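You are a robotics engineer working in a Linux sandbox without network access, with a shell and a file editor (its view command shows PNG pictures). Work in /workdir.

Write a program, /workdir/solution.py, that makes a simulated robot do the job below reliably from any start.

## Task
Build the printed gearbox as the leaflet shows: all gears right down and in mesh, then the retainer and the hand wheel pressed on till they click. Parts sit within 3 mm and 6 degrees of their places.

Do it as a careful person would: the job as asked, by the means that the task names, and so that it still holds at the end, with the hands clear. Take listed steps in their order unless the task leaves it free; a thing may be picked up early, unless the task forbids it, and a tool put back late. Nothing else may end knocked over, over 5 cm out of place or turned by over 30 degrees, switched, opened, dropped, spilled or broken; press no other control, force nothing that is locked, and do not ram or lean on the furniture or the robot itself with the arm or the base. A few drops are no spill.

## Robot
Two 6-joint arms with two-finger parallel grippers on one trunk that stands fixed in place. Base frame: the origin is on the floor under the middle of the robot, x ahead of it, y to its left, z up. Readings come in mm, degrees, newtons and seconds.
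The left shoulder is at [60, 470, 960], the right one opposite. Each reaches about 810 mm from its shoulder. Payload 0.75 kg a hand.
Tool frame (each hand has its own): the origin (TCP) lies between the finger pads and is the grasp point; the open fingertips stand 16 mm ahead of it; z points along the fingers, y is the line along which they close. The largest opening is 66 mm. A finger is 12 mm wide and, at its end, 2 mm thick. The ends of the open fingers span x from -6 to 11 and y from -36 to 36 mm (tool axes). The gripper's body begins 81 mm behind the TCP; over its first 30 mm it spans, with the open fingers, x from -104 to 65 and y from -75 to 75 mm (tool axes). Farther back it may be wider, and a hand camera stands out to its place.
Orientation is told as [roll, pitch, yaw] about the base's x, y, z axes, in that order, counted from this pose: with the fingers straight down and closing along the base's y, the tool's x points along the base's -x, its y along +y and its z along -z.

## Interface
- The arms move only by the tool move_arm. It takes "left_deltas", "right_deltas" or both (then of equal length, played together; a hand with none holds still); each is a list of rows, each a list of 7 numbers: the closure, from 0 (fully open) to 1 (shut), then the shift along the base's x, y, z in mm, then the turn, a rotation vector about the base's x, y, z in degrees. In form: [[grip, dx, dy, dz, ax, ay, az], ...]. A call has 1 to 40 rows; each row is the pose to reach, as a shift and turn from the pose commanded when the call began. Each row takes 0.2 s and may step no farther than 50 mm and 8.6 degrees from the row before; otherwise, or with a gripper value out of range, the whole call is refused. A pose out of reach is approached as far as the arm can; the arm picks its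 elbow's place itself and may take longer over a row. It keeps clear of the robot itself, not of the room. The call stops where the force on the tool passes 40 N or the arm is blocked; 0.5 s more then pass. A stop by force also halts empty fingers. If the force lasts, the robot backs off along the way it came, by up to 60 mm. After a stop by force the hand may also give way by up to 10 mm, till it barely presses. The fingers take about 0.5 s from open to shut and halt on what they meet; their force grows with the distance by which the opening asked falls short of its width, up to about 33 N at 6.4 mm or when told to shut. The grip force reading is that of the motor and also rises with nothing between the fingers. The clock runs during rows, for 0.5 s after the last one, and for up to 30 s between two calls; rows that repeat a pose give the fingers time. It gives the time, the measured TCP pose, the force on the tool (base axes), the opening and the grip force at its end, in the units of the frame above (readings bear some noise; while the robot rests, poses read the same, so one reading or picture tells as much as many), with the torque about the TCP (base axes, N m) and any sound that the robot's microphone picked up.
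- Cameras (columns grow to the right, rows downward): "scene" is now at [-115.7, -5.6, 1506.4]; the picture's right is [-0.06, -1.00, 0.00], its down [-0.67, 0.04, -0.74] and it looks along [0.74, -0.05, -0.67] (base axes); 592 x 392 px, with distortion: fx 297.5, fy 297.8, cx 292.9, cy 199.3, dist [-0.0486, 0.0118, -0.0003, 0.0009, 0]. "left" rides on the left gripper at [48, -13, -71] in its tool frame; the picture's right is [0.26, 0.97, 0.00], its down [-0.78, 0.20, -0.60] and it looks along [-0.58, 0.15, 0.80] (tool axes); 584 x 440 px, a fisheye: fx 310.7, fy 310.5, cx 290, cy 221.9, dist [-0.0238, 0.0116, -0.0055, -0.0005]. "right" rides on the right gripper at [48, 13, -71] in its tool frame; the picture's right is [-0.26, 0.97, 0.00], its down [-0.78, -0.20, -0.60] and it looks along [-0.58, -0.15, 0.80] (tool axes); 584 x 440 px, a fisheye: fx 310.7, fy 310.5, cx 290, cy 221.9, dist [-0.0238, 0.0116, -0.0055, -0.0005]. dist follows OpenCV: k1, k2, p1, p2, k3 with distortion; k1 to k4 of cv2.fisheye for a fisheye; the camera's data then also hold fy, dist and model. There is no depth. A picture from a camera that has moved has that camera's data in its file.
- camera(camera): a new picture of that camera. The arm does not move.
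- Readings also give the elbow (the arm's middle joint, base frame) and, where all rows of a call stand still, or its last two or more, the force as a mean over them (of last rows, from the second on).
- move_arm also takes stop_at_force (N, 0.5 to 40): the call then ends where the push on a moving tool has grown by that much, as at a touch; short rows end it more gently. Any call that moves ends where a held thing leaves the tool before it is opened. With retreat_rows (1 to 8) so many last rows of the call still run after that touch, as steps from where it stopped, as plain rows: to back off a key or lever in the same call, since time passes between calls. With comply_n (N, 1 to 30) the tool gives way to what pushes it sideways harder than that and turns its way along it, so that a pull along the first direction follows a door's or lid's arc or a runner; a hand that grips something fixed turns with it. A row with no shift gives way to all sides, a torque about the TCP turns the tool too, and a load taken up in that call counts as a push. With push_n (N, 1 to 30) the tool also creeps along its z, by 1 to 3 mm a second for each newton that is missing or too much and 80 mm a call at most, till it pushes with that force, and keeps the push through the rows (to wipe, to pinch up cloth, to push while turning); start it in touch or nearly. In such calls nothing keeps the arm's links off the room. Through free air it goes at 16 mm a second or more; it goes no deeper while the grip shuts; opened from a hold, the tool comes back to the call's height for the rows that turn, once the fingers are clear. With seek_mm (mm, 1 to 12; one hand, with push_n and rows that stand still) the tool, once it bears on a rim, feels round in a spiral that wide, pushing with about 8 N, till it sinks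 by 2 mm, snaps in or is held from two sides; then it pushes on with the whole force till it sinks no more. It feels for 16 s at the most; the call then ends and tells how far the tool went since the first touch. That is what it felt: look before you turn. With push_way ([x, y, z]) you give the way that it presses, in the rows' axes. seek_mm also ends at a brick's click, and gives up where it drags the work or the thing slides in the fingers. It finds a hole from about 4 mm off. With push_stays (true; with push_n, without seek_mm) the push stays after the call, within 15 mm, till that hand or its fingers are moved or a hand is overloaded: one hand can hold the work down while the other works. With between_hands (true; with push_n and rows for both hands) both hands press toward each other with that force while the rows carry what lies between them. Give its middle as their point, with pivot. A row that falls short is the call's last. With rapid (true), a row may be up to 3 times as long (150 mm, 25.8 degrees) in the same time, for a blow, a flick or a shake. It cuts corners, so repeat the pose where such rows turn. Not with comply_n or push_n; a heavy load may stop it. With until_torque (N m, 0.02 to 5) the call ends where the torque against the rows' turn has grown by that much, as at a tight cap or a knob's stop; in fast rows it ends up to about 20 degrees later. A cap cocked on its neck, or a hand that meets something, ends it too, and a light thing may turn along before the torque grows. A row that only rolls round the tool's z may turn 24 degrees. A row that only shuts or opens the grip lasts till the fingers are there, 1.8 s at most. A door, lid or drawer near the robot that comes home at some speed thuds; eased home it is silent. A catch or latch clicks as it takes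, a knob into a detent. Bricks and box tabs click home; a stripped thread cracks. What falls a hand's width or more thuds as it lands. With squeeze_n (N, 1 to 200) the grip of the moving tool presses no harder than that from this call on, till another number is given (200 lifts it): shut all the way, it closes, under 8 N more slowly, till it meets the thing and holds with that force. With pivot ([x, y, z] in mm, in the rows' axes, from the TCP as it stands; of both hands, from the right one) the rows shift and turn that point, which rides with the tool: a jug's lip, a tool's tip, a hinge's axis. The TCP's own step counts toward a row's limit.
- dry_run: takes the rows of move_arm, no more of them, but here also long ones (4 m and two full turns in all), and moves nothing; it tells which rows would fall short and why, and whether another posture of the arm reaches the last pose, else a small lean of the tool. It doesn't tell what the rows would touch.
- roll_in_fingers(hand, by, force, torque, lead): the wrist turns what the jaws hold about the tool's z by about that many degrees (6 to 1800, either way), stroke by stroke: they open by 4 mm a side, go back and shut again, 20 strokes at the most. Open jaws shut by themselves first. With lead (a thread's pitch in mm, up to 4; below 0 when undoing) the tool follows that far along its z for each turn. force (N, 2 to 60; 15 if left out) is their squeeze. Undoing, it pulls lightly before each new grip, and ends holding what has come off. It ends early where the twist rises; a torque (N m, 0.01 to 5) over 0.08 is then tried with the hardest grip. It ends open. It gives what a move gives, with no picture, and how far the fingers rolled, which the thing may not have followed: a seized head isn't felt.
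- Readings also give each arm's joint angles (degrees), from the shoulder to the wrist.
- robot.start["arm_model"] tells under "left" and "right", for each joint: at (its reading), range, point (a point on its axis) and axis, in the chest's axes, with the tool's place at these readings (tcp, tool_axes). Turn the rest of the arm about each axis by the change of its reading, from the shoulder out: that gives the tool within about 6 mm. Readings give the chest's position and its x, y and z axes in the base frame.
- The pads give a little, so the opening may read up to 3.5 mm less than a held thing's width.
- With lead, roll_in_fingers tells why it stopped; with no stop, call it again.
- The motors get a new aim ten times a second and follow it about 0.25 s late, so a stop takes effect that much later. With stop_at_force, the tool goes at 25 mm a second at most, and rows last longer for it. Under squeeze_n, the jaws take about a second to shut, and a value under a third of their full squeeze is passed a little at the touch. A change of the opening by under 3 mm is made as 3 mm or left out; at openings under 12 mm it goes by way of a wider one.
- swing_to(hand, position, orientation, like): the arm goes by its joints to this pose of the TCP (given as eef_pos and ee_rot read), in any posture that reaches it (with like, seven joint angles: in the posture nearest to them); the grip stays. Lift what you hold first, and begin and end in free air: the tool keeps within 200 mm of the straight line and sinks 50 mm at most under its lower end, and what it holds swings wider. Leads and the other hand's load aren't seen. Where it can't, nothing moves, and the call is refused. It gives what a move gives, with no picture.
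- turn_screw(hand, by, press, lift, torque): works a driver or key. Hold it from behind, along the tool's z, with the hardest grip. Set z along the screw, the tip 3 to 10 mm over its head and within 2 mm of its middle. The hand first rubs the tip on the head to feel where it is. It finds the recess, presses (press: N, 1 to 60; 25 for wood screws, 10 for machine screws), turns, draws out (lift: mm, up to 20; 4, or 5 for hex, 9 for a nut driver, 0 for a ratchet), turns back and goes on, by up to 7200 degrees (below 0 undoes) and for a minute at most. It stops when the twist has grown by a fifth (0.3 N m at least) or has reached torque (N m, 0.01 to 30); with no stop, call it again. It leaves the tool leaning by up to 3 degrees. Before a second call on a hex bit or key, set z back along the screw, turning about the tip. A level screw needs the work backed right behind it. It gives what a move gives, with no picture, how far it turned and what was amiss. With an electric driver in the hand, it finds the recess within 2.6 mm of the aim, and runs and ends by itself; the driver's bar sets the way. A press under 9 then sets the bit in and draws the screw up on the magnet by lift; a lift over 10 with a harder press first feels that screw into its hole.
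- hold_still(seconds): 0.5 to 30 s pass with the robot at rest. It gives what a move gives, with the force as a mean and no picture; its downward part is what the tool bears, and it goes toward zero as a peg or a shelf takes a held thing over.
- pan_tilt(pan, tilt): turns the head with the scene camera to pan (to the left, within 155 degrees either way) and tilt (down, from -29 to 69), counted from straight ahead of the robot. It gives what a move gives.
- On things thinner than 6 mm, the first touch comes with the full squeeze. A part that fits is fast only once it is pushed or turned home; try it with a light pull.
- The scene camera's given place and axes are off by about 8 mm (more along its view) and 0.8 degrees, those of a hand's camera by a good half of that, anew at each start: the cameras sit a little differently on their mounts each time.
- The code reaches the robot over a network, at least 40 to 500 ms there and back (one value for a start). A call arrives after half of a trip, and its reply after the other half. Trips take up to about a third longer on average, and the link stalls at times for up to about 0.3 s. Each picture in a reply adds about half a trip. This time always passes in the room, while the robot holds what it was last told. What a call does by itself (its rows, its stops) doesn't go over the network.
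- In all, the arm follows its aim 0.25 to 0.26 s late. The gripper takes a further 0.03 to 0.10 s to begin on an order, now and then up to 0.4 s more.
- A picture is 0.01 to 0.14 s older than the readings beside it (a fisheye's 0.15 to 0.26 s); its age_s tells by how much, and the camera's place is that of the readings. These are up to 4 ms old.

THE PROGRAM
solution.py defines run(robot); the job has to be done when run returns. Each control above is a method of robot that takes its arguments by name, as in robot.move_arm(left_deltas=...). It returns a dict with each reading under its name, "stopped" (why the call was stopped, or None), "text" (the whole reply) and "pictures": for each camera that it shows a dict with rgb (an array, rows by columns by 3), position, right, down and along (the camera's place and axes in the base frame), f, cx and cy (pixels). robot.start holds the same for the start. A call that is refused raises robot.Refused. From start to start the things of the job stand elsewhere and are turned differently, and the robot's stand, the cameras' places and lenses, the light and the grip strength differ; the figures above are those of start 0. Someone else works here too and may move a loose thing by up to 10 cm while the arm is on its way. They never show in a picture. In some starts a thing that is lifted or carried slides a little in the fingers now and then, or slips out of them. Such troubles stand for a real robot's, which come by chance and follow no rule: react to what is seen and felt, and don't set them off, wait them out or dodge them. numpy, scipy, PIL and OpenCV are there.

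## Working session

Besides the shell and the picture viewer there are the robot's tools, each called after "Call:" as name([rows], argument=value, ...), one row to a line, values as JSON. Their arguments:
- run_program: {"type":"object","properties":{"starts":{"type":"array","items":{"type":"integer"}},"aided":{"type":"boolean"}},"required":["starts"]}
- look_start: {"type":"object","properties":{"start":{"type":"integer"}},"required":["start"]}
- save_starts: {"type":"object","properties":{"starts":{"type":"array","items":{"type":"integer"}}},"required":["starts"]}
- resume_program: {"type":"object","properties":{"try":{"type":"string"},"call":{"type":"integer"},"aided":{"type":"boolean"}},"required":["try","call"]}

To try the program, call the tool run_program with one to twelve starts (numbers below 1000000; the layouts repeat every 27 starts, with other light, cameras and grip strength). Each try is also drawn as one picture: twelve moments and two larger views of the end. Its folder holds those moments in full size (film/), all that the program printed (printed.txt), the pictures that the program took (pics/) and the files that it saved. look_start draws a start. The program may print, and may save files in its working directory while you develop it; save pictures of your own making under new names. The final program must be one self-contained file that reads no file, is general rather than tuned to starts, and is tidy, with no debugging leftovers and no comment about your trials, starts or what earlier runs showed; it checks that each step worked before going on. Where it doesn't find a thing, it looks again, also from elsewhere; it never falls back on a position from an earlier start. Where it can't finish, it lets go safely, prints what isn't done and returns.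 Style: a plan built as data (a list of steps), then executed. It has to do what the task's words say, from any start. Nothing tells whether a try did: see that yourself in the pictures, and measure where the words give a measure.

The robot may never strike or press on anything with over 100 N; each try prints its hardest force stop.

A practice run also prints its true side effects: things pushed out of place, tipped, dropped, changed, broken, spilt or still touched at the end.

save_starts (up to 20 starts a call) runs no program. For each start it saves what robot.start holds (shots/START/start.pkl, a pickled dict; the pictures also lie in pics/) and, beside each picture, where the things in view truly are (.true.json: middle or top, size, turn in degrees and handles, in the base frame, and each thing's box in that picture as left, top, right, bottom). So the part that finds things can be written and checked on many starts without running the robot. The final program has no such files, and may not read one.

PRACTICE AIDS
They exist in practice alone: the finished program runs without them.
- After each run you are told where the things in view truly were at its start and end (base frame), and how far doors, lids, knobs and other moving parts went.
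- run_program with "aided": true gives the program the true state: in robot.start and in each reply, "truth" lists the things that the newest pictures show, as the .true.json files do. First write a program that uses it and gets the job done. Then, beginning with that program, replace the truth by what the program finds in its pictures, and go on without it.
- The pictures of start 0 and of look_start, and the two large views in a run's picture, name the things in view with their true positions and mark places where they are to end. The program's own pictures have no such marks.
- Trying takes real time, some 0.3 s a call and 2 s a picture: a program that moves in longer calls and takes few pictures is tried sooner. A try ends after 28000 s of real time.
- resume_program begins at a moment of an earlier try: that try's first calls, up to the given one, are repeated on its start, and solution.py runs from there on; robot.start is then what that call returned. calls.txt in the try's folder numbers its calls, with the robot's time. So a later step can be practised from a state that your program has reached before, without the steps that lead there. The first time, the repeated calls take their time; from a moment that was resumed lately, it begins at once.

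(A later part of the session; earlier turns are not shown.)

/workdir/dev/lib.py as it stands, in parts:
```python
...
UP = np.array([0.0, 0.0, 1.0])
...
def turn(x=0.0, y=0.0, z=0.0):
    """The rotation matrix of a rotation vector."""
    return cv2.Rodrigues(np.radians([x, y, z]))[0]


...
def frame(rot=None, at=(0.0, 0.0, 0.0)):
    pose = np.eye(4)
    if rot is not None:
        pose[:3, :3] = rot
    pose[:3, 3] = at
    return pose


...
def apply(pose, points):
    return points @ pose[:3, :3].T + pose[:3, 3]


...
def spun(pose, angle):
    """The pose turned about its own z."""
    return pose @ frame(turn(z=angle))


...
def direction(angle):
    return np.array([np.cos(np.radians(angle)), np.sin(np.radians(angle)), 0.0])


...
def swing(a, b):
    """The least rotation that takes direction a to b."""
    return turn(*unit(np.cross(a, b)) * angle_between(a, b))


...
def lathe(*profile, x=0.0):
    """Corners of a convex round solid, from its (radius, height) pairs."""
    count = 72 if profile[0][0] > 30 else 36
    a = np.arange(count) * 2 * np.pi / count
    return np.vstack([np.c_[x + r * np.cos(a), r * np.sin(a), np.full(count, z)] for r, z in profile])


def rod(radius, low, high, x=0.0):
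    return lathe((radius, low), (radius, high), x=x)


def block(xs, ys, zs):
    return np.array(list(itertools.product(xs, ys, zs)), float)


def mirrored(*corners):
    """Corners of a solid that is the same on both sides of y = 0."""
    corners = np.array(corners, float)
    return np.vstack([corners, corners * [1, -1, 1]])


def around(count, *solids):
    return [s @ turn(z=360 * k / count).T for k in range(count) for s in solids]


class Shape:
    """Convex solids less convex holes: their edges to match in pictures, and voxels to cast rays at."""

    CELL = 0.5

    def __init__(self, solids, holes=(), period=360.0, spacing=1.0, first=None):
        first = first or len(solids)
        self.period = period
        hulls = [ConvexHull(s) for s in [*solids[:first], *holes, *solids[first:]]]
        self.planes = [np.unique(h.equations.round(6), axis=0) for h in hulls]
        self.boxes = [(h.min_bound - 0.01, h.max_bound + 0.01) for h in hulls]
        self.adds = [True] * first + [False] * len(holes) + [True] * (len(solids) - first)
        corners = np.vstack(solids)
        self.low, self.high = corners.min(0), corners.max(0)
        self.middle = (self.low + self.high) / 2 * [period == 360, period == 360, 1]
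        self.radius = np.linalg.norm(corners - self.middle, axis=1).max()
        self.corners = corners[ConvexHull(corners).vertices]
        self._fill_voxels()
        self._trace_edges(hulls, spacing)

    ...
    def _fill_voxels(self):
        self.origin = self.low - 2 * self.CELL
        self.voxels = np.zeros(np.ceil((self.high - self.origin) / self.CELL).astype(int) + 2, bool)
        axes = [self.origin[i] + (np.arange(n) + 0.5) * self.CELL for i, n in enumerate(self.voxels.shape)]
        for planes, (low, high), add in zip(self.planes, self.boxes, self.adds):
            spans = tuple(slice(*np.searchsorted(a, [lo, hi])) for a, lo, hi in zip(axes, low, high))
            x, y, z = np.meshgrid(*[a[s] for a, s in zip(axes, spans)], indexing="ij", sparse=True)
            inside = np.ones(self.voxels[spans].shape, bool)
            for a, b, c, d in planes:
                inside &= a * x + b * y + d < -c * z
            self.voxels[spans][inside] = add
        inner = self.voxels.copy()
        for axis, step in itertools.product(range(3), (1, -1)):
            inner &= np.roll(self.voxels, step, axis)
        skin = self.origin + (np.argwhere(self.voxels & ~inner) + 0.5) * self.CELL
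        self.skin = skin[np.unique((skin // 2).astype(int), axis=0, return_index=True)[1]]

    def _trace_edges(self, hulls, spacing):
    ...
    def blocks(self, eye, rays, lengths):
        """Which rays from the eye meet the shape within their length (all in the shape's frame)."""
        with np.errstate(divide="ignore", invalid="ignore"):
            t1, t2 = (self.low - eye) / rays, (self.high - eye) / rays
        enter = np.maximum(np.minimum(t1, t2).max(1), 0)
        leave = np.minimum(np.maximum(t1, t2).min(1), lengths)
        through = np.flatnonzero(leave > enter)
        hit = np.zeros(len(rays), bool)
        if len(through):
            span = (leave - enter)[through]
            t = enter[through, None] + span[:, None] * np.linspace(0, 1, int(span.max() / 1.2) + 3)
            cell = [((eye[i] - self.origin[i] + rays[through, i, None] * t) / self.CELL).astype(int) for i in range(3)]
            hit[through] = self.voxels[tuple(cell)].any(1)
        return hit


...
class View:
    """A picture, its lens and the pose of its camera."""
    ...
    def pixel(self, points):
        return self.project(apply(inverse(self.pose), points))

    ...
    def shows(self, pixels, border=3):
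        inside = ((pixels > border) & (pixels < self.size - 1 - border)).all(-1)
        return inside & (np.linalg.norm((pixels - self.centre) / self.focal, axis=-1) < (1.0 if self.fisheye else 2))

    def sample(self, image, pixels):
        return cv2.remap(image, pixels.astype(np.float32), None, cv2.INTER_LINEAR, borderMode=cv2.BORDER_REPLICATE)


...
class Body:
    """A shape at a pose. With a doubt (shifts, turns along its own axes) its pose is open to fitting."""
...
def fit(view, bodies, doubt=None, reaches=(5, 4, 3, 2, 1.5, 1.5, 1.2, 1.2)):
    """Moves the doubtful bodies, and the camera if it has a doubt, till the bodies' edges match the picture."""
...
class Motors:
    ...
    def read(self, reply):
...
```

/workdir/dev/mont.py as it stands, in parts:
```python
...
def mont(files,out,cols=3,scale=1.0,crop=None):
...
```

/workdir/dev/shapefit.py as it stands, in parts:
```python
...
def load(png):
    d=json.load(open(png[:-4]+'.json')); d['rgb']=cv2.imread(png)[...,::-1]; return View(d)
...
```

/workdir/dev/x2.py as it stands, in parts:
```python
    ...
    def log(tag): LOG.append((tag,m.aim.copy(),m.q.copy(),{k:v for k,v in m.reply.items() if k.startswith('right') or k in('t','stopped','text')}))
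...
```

View /workdir/v/a.png

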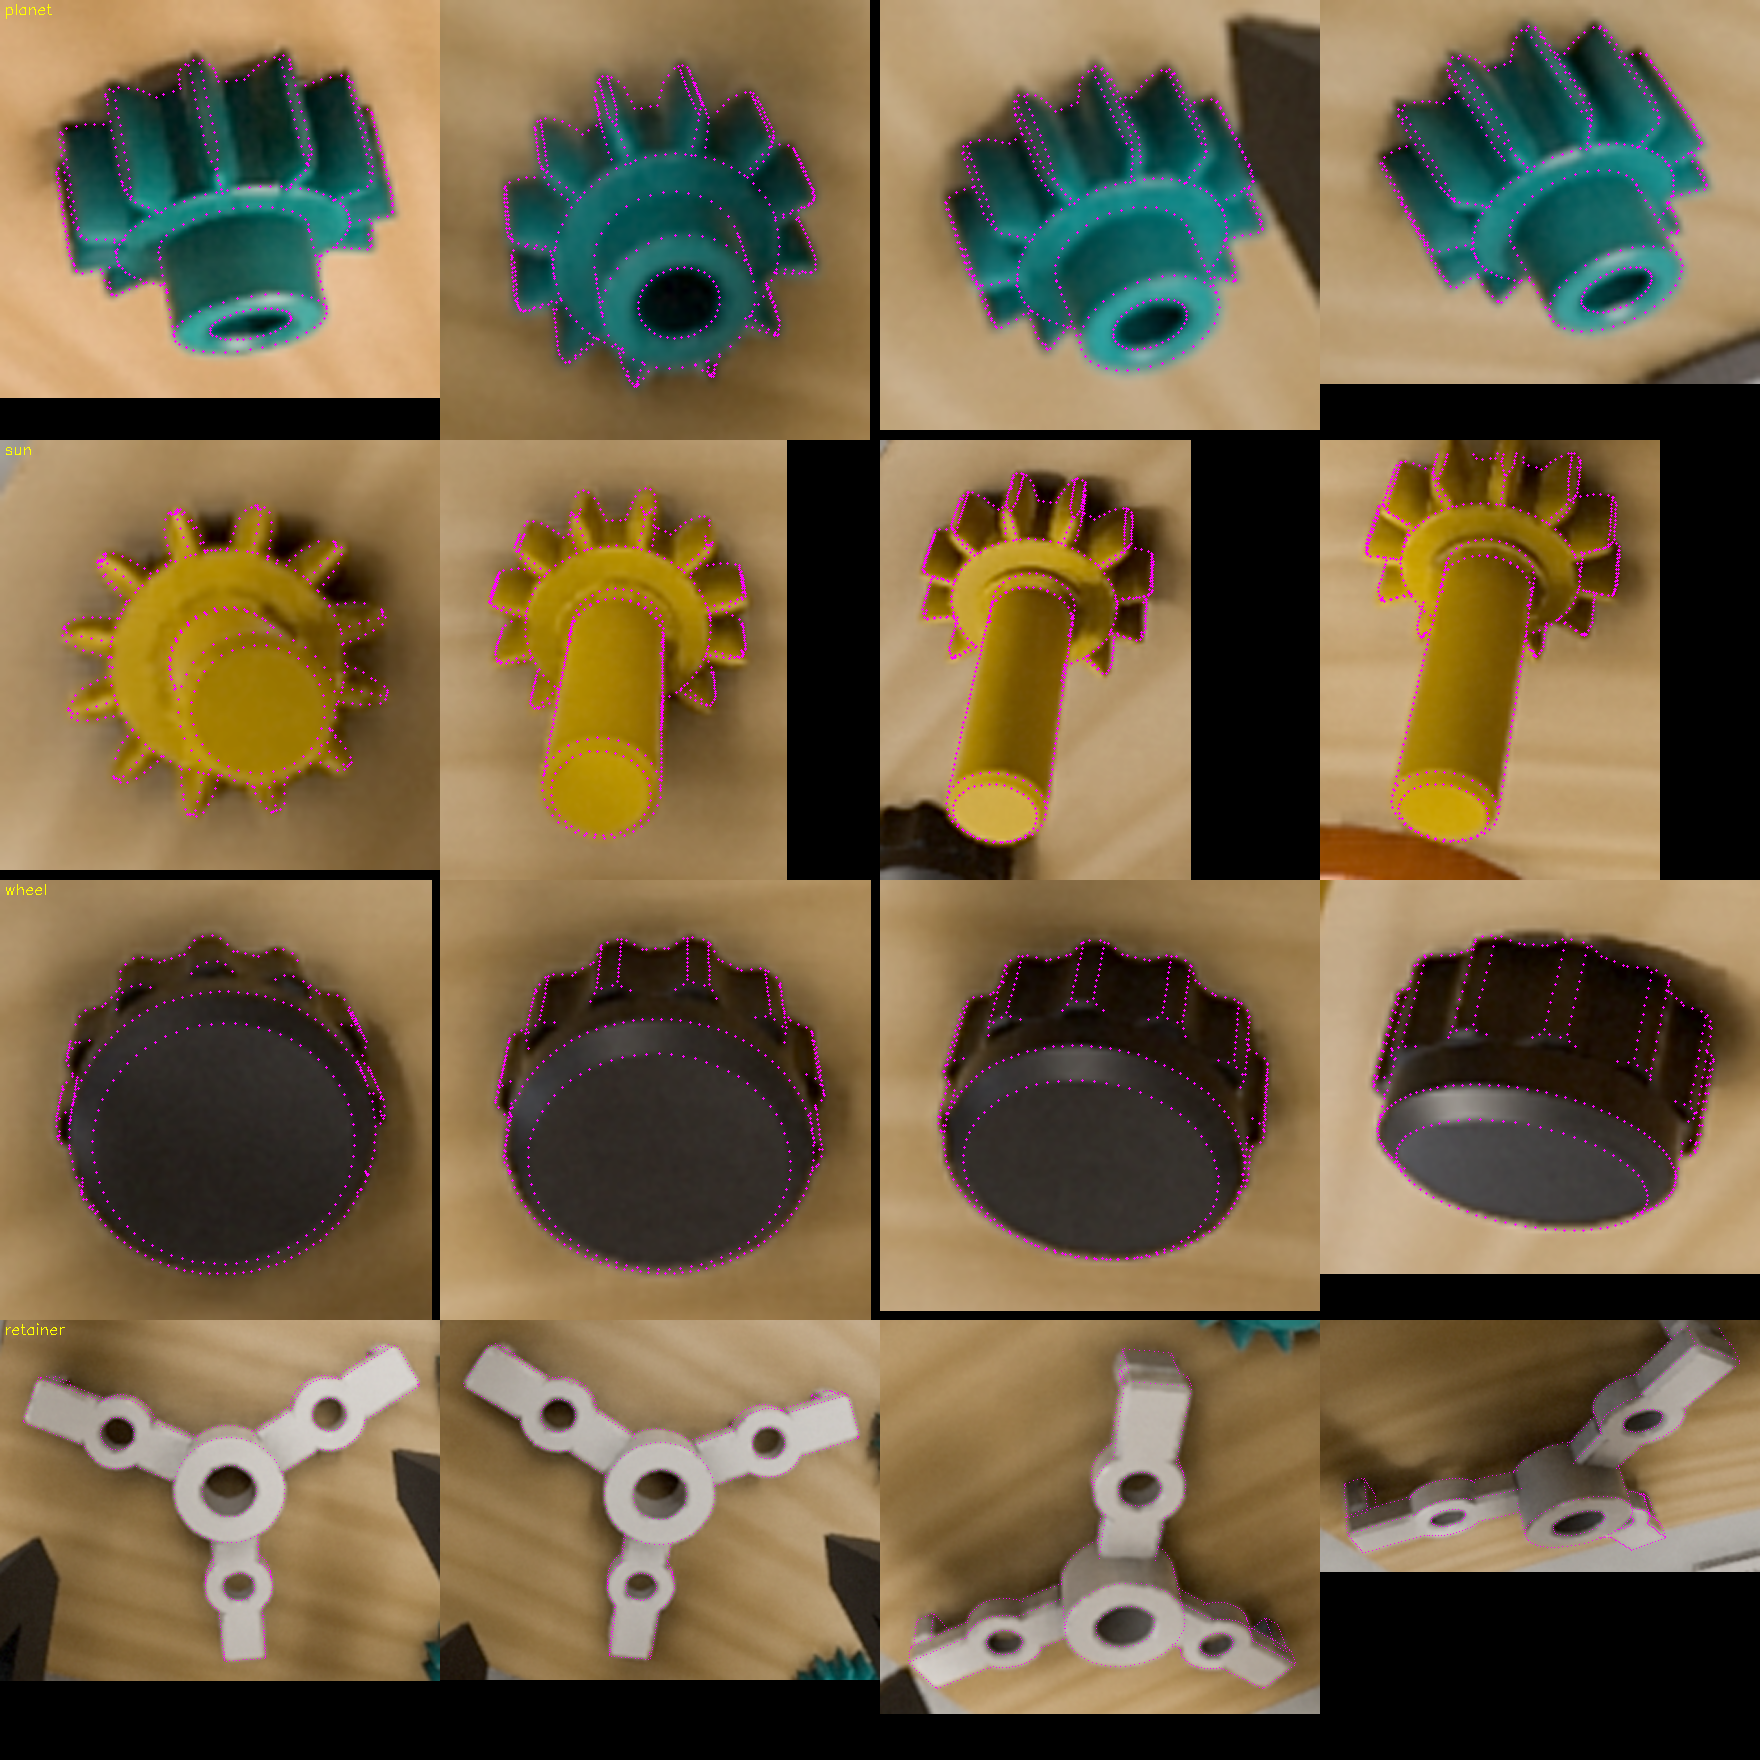

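```bash
cd /workdir; python - <<'E'
import json,glob
print(json.dumps(json.load(open('shots/3/pics/000_left.true.json')))[:700] if glob.glob('shots/3/pics/000_left.true.json') else glob.glob('shots/3/pics/*'))
E
python - <<'E'
import sys; sys.path.insert(0,'/workdir/dev'); from mont import mont
import glob
mont([glob.glob(f'/workdir/shots/{s}/pics/*scene.png')[0] for s in (1,5,7,10,13,19)]+[glob.glob(f'/workdir/shots/{s}/pics/*left.png')[0] for s in (4,8,12,16,22,30)],'/workdir/v/a.png',4,0.75)
E
```

```text
{"time_s": 0.0, "things": [{"name": "sun gear", "centre": [437.0, 183.0, 779.0], "size": [34.0, 34.0, 58.0], "yaw": 179.0, "tilt": 0, "foot_top_z": [750.0, 808.0], "box": [272, 108, 306, 151]}, {"name": "planet gear", "centre": [405.0, -97.0, 752.0], "size": [34.0, 34.0, 24.0], "yaw": 91.0, "tilt": 0, "foot_top_z": [740.0, 764.0], "box": [36, 41, 76, 84]}, {"name": "planet gear", "centre": [472.0, -205.0, 762.0], "size": [34.0, 34.0, 24.0], "yaw": -73.0, "tilt": 0, "foot_top_z": [750.0, 774.0], "box": [-15, 95, 14, 133]}, {"name": "planet gear", "centre": [628.0, -115.0, 762.0], "size": [34.0, 34.0, 24.0], "yaw": -56.0, "tilt": 0, "foot_top_z": [750.0, 774.0]}, {"name": "ring gear", "centre"
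```

View /workdir/v/a.png

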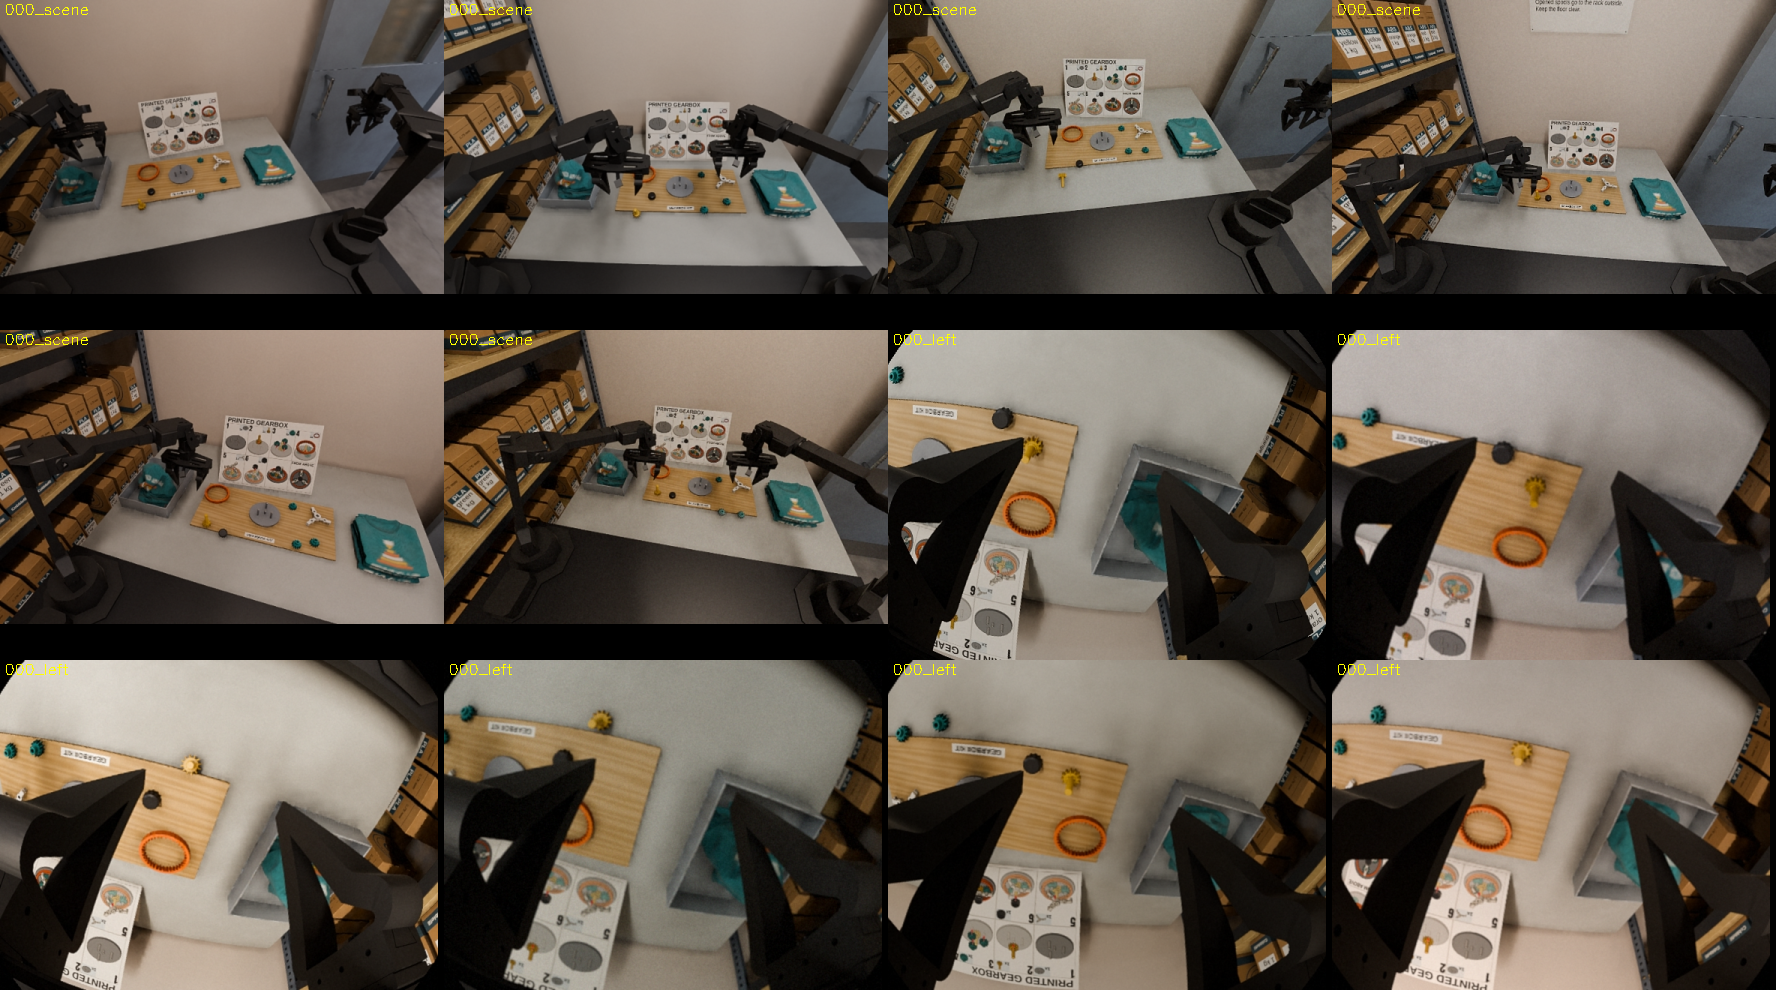

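```bash
cd /workdir; cat > dev/t16.py <<'E'
from shapefit import *
from t9 import *
NAME={'sun gear':'sun','planet gear':'planet','ring gear':'ring','three-armed retainer':'retainer','hand wheel':'wheel','gearbox base':'base'}
tiles=[];rows={}
for s in range(40):
    st=pickle.load(open(f'shots/{s}/start.pkl','rb'))
    for side in('left','right','scene'):
        v=View(st['pictures'][side]); T=json.load(open(f'shots/{s}/pics/000_{side}.true.json'))['things']
        by=[t for t in json.load(open(f'shots/{s}/pics/000_scene.true.json'))['things'] if t['name']=='gearbox base'][0]['centre'][1]
        def med(xs,ys,z):
            P=np.array([(x,y,z) for x in xs for y in ys]); px=v.pixel(P); px=px[v.shows(px)]
            if len(px)<20: return None
            c=v.sample(v.smooth,px[None])[0]; c=c[c.max(1)>60]
            return np.median(c,0) if len(c)>15 else None
        tab=med(np.arange(300,390,10),by+np.arange(-250,250,20),740); brd=med(np.arange(450,660,10),by+np.r_[np.arange(-240,-80,10),np.arange(80,240,10)],750)
        if tab is None or brd is None: continue
        rows.setdefault(side,[]).append(np.r_[tab,brd,brd/tab/(brd/tab)[0]])
        if side=='scene': continue
        for t in T:
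            if t['name'] in('sun gear',) and 'box' in t:
                x0,y0,x1,y1=t['box']
                if x0>8 and y0>8 and x1<570:
                    c=v.rgb[y0-8:y1+8,x0-8:x1+8]; w=c/tab*tab.mean()
                    r,g,b=np.moveaxis(w+4,2,0)
                    y=(np.minimum(r,g)-b)/np.maximum(r,g); bb=brd/tab*tab.mean()+4; yb=(min(bb[:2])-bb[2])/max(bb[:2])
                    tiles.append(np.vstack([cv2.resize(np.clip(a,0,255).astype(np.uint8),(100,100)) for a in(c[...,::-1],np.dstack([128+(y-yb)*400]*3))]))
for k,r in rows.items(): r=np.array(r); print(k,len(r),'\n',r.min(0),'\n',np.median(r,0),'\n',r.max(0))
mont(tiles[:32],'v/a.png',16)
E
python dev/t16.py
```

```text
left 40 
 [139.72 138.88 137.93 137.94 109.06  59.78   1.     0.75   0.42] 
 [171.14 164.3  157.71 166.32 128.61  82.1    1.     0.79   0.53] 
 [210.18 204.09 192.67 208.06 162.65 109.8    1.     0.83   0.61]
scene 40 
 [122.1  134.03 122.51 111.58  95.31  49.34   1.     0.76   0.43] 
 [165.22 160.88 150.73 160.14 123.81  75.57   1.     0.79   0.51] 
 [192.08 188.81 184.94 192.62 156.06 111.67   1.     0.83   0.6 ]
right 22 
 [150.3  148.07 141.81 140.43 106.78  57.42   1.     0.77   0.45] 
 [171.98 163.18 158.28 161.63 128.08  80.47   1.     0.81   0.54] 
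 [195.65 188.76 183.51 184.82 156.09 112.71   1.     0.83   0.62]
```

View /workdir/v/a.png

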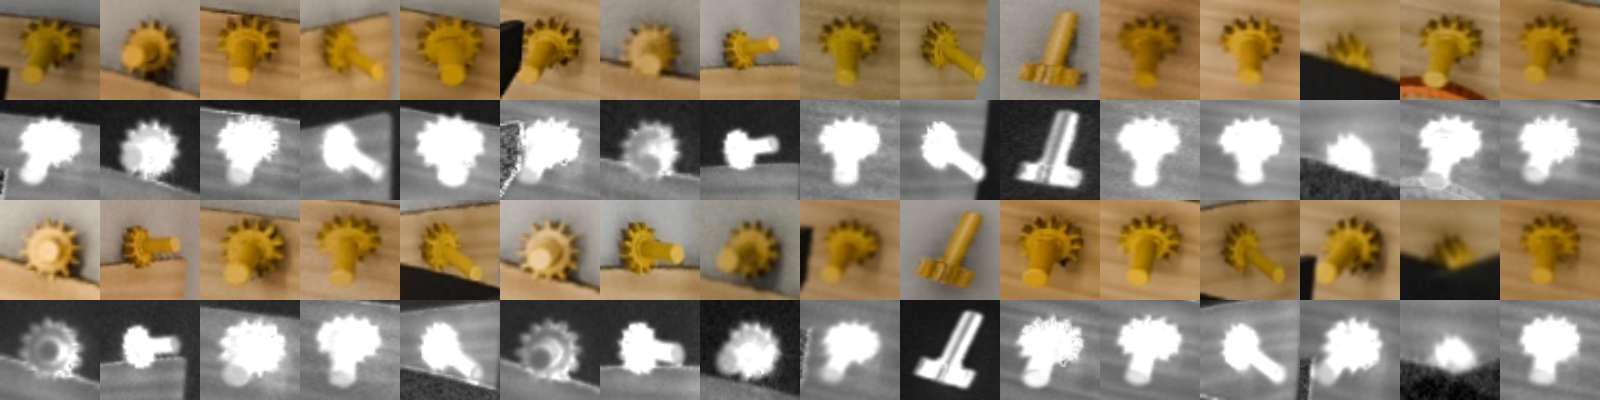

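```bash
cd /workdir; python - <<'E'
s=open('src/b_shape.py').read()
s=s.replace('''    CELL = 0.5

    def __init__(self, solids, holes=(), period=360.0, spacing=1.0, first=None):
        first = first or len(solids)
        self.period = period
        hulls = [ConvexHull(s) for s in [*solids[:first], *holes, *solids[first:]]]
''','''    def __init__(self, solids, holes=(), added=(), period=360.0, spacing=1.0, cell=0.5):
        self.period, self.cell = period, cell
        hulls = [ConvexHull(s) for s in [*solids, *holes, *added]]
''').replace("[True] * first + [False] * len(holes) + [True] * (len(solids) - first)","[True] * len(solids) + [False] * len(holes) + [True] * len(added)").replace("self.CELL","self.cell")
s=s.replace("        self.skin = skin[np.unique((skin // 2).astype(int), axis=0, return_index=True)[1]]\n","        self.skin = skin[np.unique((skin // (4 * self.cell)).astype(int), axis=0, return_index=True)[1]]\n        self.tree = cKDTree(self.skin)\n")
s=s.replace("int(span.max() / 1.2) + 3","int(span.max() / (2.4 * self.cell)) + 3")
open('src/b_shape.py','w').write(s)
E
cat > src/c_kit.py <<'E'
# ---------------------------------------------------------------- the kit

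PLATE, PIN_CIRCLE, PIN_TOP, STUB_TOP, SHAFT_TOP = 6.0, 30.0, 38.4, 21.3, 56.7
BOARD_SIZE = np.array([250.0, 540.0, 10.0])


@dataclass(eq=False)
class Kind:
    """A kind of part. Its own heights count from its underside, seat and entry from that of the base."""

    name: str
    colour: str
    shape: Shape
    count: int = 1
    width: float = 0.0  # between the pads that hold it
    grip_floor: float = 0.0  # the fingertips stay above this
    grip_depth: float = 5.0  # how far level fingers would reach past its middle
    grip_radius: float = 0.0  # from its axis to the middle of the grip
    seat: float = PLATE  # its height when it is home
    entry: float = 0.0  # its height where it first meets what guides it
    clicks: bool = False


def gear():
    outline = [(11.5, 1.95), (15.1, 1.6), (17.0, 0.6)]
    tooth = mirrored(*[(x, y, z) for x, y in outline for z in (0, 9.6)], (11.5, 0, 12), (16.5, 0, 12))
    return [rod(12, 0, 12), *around(12, tooth)]


def pin(top, x=0.0):
    return lathe((3.9, PLATE), (3.9, top - 1), (2.9, top), x=x)


RING_TOOTH = mirrored(*[(x, y, z) for x, y in ((48.2, 1.8), (43, 0.6)) for z in (1.8, 14)], (48.2, 0, 0), (43, 0, 0))
WHEEL_RIB = mirrored(*[(x, y, z) for x, y in ((14.5, 2.9), (16.7, 1.05)) for z in (0, 11.1)])
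RETAINER_ARM = [block((8, 54), (-6, 6), (10.2, 15.4)), rod(9.1, 9.8, 15.5, x=PIN_CIRCLE), block((48.5, 54), (-4.8, 4.8), (0, 10.2))]

BOARD = Shape([block(*np.outer(BOARD_SIZE, (-0.5, 0.5))[:2], (-BOARD_SIZE[2], 0))], spacing=6, cell=2)
BASE = Kind("base", "grey", Shape(
    [lathe((62, 0), (62, PLATE - 1), (61, PLATE)), pin(STUB_TOP), *around(3, pin(PIN_TOP, PIN_CIRCLE))], period=120, spacing=1.5))
SUN = Kind("sun gear", "yellow", Shape(
    [*gear(), rod(7.5, 12, 14), lathe((5.9, 14), (5.9, SHAFT_TOP - 1), (4.9, SHAFT_TOP))], period=30),
    width=11.8, grip_floor=38, grip_depth=9, entry=STUB_TOP)
PLANET = Kind("planet gear", "teal", Shape(
    [*gear(), rod(7.8, 12, 21.8)], [rod(4.2, -1, 21.8)], period=30),
    count=3, width=15.6, grip_floor=13.8, entry=PIN_TOP)
RING = Kind("ring gear", "orange", Shape(
    [rod(54, 0, 14)], [rod(48, 0, 14)], around(36, RING_TOOTH), period=10, spacing=2),
    width=11, grip_floor=3.5, grip_radius=48.5, entry=PLATE + 12)
RETAINER = Kind("retainer", "white", Shape(
    [rod(13, 9.5, 24.8), *around(3, *RETAINER_ARM)], [rod(6.35, 0, 24.8), *around(3, rod(4.2, 0, 15.5, x=PIN_CIRCLE))], period=120, spacing=1.5),
    width=26, grip_floor=17.2, seat=PLATE + 14, entry=PLATE + SHAFT_TOP - 9.5, clicks=True)
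WHEEL = Kind("hand wheel", "black", Shape(
    [lathe((15.05, 0), (15.05, 16.2), (12.65, 18.6)), *around(12, WHEEL_RIB)], period=30),
    width=33, grip_floor=4, grip_depth=8, seat=PLATE + 41, entry=PLATE + SHAFT_TOP, clicks=True)
KINDS = [SUN, PLANET, RING, RETAINER, WHEEL]


E
git mv 2>/dev/null; mv src/c_view.py src/d_view.py
cat > src/e_find.py <<'E'
# ---------------------------------------------------------------- finding parts


def ramp(value, low, high):
    return np.clip((value - low) / (high - low), 0, 1)


def white_of(view):
    """The colour of the picture's light grey things."""
    pixels = view.smooth[::4, ::4].reshape(-1, 3)
    pixels = pixels[pixels.min(1) > 0.68 * pixels.max(1)]
    pixels = pixels[pixels.mean(1) >= min(90, np.median(pixels.mean(1)))]
    return np.median(pixels, axis=0)


def colour_maps(view, white):
    """For each colour of the kit, how much each pixel looks like it, from 0 to 1."""
    r, g, b = np.moveaxis(view.smooth / white + 0.03, 2, 0)
    top = np.maximum(np.maximum(r, g), b)
    warmth = (r - b) / top
    plain = ramp(top - np.minimum(np.minimum(r, g), b), 0.30 * top + 0.01, 0.17 * top)
    return {
        "teal": ramp((g - r) / top, 0.15, 0.35) * ramp(top, 0.05, 0.1),
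        "orange": ramp(g / r, 0.68, 0.58) * ramp(warmth, 0.45, 0.6) * ramp(top, 0.1, 0.2),
        "yellow": ramp((g - b) / top, 0.34, 0.48) * ramp(g / r, 0.56, 0.66) * ramp(g / r, 1.15, 1.0) * ramp(top, 0.1, 0.2),
        "black": np.maximum(ramp(top, 0.33, 0.22), plain * ramp(top, 0.62, 0.5)) * ramp((g - r) / top, 0.3, 0.15),
        "white": plain * ramp(top, 0.35, 0.55),
        "grey": plain * ramp(top, 0.25, 0.4),
    }


def attitudes(shape, upright_only=False):
    """Rotations in which a part may be at rest: upright, leaning, on its side or upside down."""
    spins = np.arange(0, shape.period, 7.5) if shape.period > 30 else [0]
    tilts = [] if upright_only else [14, 28, 180] if shape.radius > 45 else [14, 28, 42, 62, 82, 104, 125, 155, 180]
    result = [turn(z=spin) for spin in spins]
    for tilt in tilts:
        ways = np.linspace(0, 360, int(20 * np.sin(np.radians(tilt)) + 1.5), endpoint=False)
        result += [turn(*direction(way) * tilt) @ turn(z=spin) for way in ways for spin in spins]
    return result


def match_outline(view, likeness, shape, centre, rotations, search):
    """The rotations with the place near the centre where the shape best covers its colour, best first."""
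    eye = view.pose[:3, 3]
    far = np.linalg.norm(centre - eye)
    axes = swing(UP, centre - eye)
    scale, own, spare = 1.6, int(shape.radius / 1.6 * 1.25) + 4, int(search / 1.6)
    grid = np.arange(-own - spare, own + spare + 1) * scale
    patch = view.sample(likeness, view.pixel(centre + grid[None, :, None] * axes[:, 0] + grid[:, None, None] * axes[:, 1]))
    found = []
    for rot in rotations:
        local = (shape.skin - shape.middle) @ (rot.T @ axes)
        cells = np.clip(np.rint(local[:, :2] * far / (far + local[:, 2:]) / scale).astype(int), -own, own) + own
        inside = np.zeros((2 * own + 1, 2 * own + 1), np.float32)
        inside[cells[:, 1], cells[:, 0]] = 1
        inside = cv2.morphologyEx(inside, cv2.MORPH_CLOSE, np.ones((2, 2)), anchor=(0, 0))[:-1, :-1]
        inside = np.pad(inside, ((1, 0), (1, 0)))
        halo = cv2.dilate(inside, np.ones((7, 7))) - inside
        _, score, _, best = cv2.minMaxLoc(cv2.matchTemplate(patch, inside / inside.sum() - halo / halo.sum(), cv2.TM_CCORR))
        found.append((score, rot, centre + axes[:, :2] @ (np.array(best) - spare) * scale))
    return sorted(found, key=lambda entry: -entry[0])


def colour_peaks(view, likeness, shape, level, near, within):
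    """Places within reach of a point where a patch of the part's size stands out in its colour."""
    scale = 3.0
    grid = np.arange(-within - shape.radius, within + shape.radius, scale)
    points = np.stack(np.broadcast_arrays(near[0] + grid[None], near[1] + grid[:, None], level + shape.middle[2] / 2), -1)
    seen_from_above = view.sample(likeness, view.pixel(points))
    best = np.zeros_like(seen_from_above)
    for rot in attitudes(shape, True):
        own = int(shape.radius / scale) + 5
        cells = np.rint((shape.skin @ rot.T)[:, :2] / scale).astype(int) + own
        inside = np.zeros((2 * own + 1, 2 * own + 1), np.float32)
        inside[cells[:, 1], cells[:, 0]] = 1
        halo = cv2.dilate(inside, np.ones((9, 9))) - cv2.dilate(inside, np.ones((3, 3)))
        best = np.maximum(best, cv2.filter2D(seen_from_above, -1, inside / inside.sum() - halo / halo.sum()))
    peaks = (best == cv2.dilate(best, np.ones((13, 13)))) & (best > 0.25) & (np.linalg.norm(points[..., :2] - near[:2], axis=-1) < within)
    return points[peaks][np.argsort(-best[peaks])]


def resting(view, shape, rot, middle, floor):
    """The pose, along the camera's ray through the part's middle, at which it rests on the floor."""
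    eye, lowest = view.pose[:3, 3], ((shape.corners - shape.middle) @ rot.T)[:, 2].min()
    for _ in range(2):
        middle = eye + (middle - eye) * (floor(middle) - lowest - eye[2]) / min(middle[2] - eye[2], -1.0)
    return frame(rot, middle - rot @ shape.middle)


def identify(view, likeness, shape, centre, floor, others, upright_only=False):
    """The part near the centre with the pose that explains the picture best, and its score from 0 to 1."""
    rotations = attitudes(shape, upright_only)
    centre = apply(resting(view, shape, np.eye(3), centre, floor), shape.middle)
    outlines = match_outline(view, likeness, shape, centre, rotations, 18)
    if outlines[0][0] < 0.35:
        return None, 0.0
    tried = [next(entry for entry in outlines if entry[1][2, 2] > 0.999)]
    for entry in outlines:
        if len(tried) < 6 and entry[0] > outlines[0][0] - 0.1 and all(np.abs(entry[1] - other[1]).max() > 0.2 for other in tried):
            tried.append(entry)
    pixels_per_mm = view.focal[0] / np.linalg.norm(centre - view.pose[:3, 3])
    reaches = np.maximum(np.array([2.5, 2, 1.5, 1, 0, 0]) * pixels_per_mm, 1.2)
    best, best_score = None, 0.0
    for score, rot, middle in tried:
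        upright = rot[2, 2] > 0.999
        for spin in np.arange(3) * shape.period / 3 if shape.period <= 30 else [0]:
            body = Body(shape, spun(resting(view, shape, rot, middle, floor), spin), (6, 6, 6, *[1 if upright else 8] * 2, 8))
            fit(view, [body, *others], None, reaches)
            total = (body.match + 0.5 * score) / 1.2 + 0.03 * upright
            if total > best_score:
                best, best_score = body, total
    return best, best_score


E
cat > dev/t17.py <<'E'
import sys; sys.path.insert(0,'/workdir/dev')
from lib import *; from shapes import draw; from mont import mont
import pickle,time,json
np.set_printoptions(suppress=True,linewidth=200,precision=2)
ims=[]
for s in (12,16,7,22):
    st=pickle.load(open(f'shots/{s}/start.pkl','rb')); v=View(st['pictures']['left']); w=white_of(v); C=colour_maps(v,w); print(w)
    ims.append(v.rgb[...,::-1].astype(np.uint8))
    ims.append((np.dstack([C['teal'],C['yellow'],C['orange']])*255).astype(np.uint8)); ims.append((np.dstack([C['black'],C['white'],C['white']])*255).astype(np.uint8))
L=pickle.load(open('runs/007_start3/log.pkl','rb')); w=white_of(View(L[0][2]))
for i in (4,13):
    v=View(L[i][2]); C=colour_maps(v,w); print(w,white_of(v))
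    ims.append(v.rgb[...,::-1].astype(np.uint8))
    ims.append((np.dstack([C['teal'],C['yellow'],C['orange']])*255).astype(np.uint8)); ims.append((np.dstack([C['black'],C['white'],C['white']])*255).astype(np.uint8))
mont(ims,'v/a.png',6,0.52)
E
mv src/e_arm.py src/f_arm.py; cat src/[a-f]_*.py > dev/lib.py; time python dev/t17.py
```

```text
[195.93 184.61 171.19]
[143.04 140.36 129.57]
[149.76 140.5  129.69]
[146.29 135.81 120.9 ]
[190.83 161.48 140.61] [186.88 155.86 135.59]
[190.83 161.48 140.61] [183.45 152.96 132.14]
real	0m1.145s
user	0m1.753s
sys	0m0.100s
```

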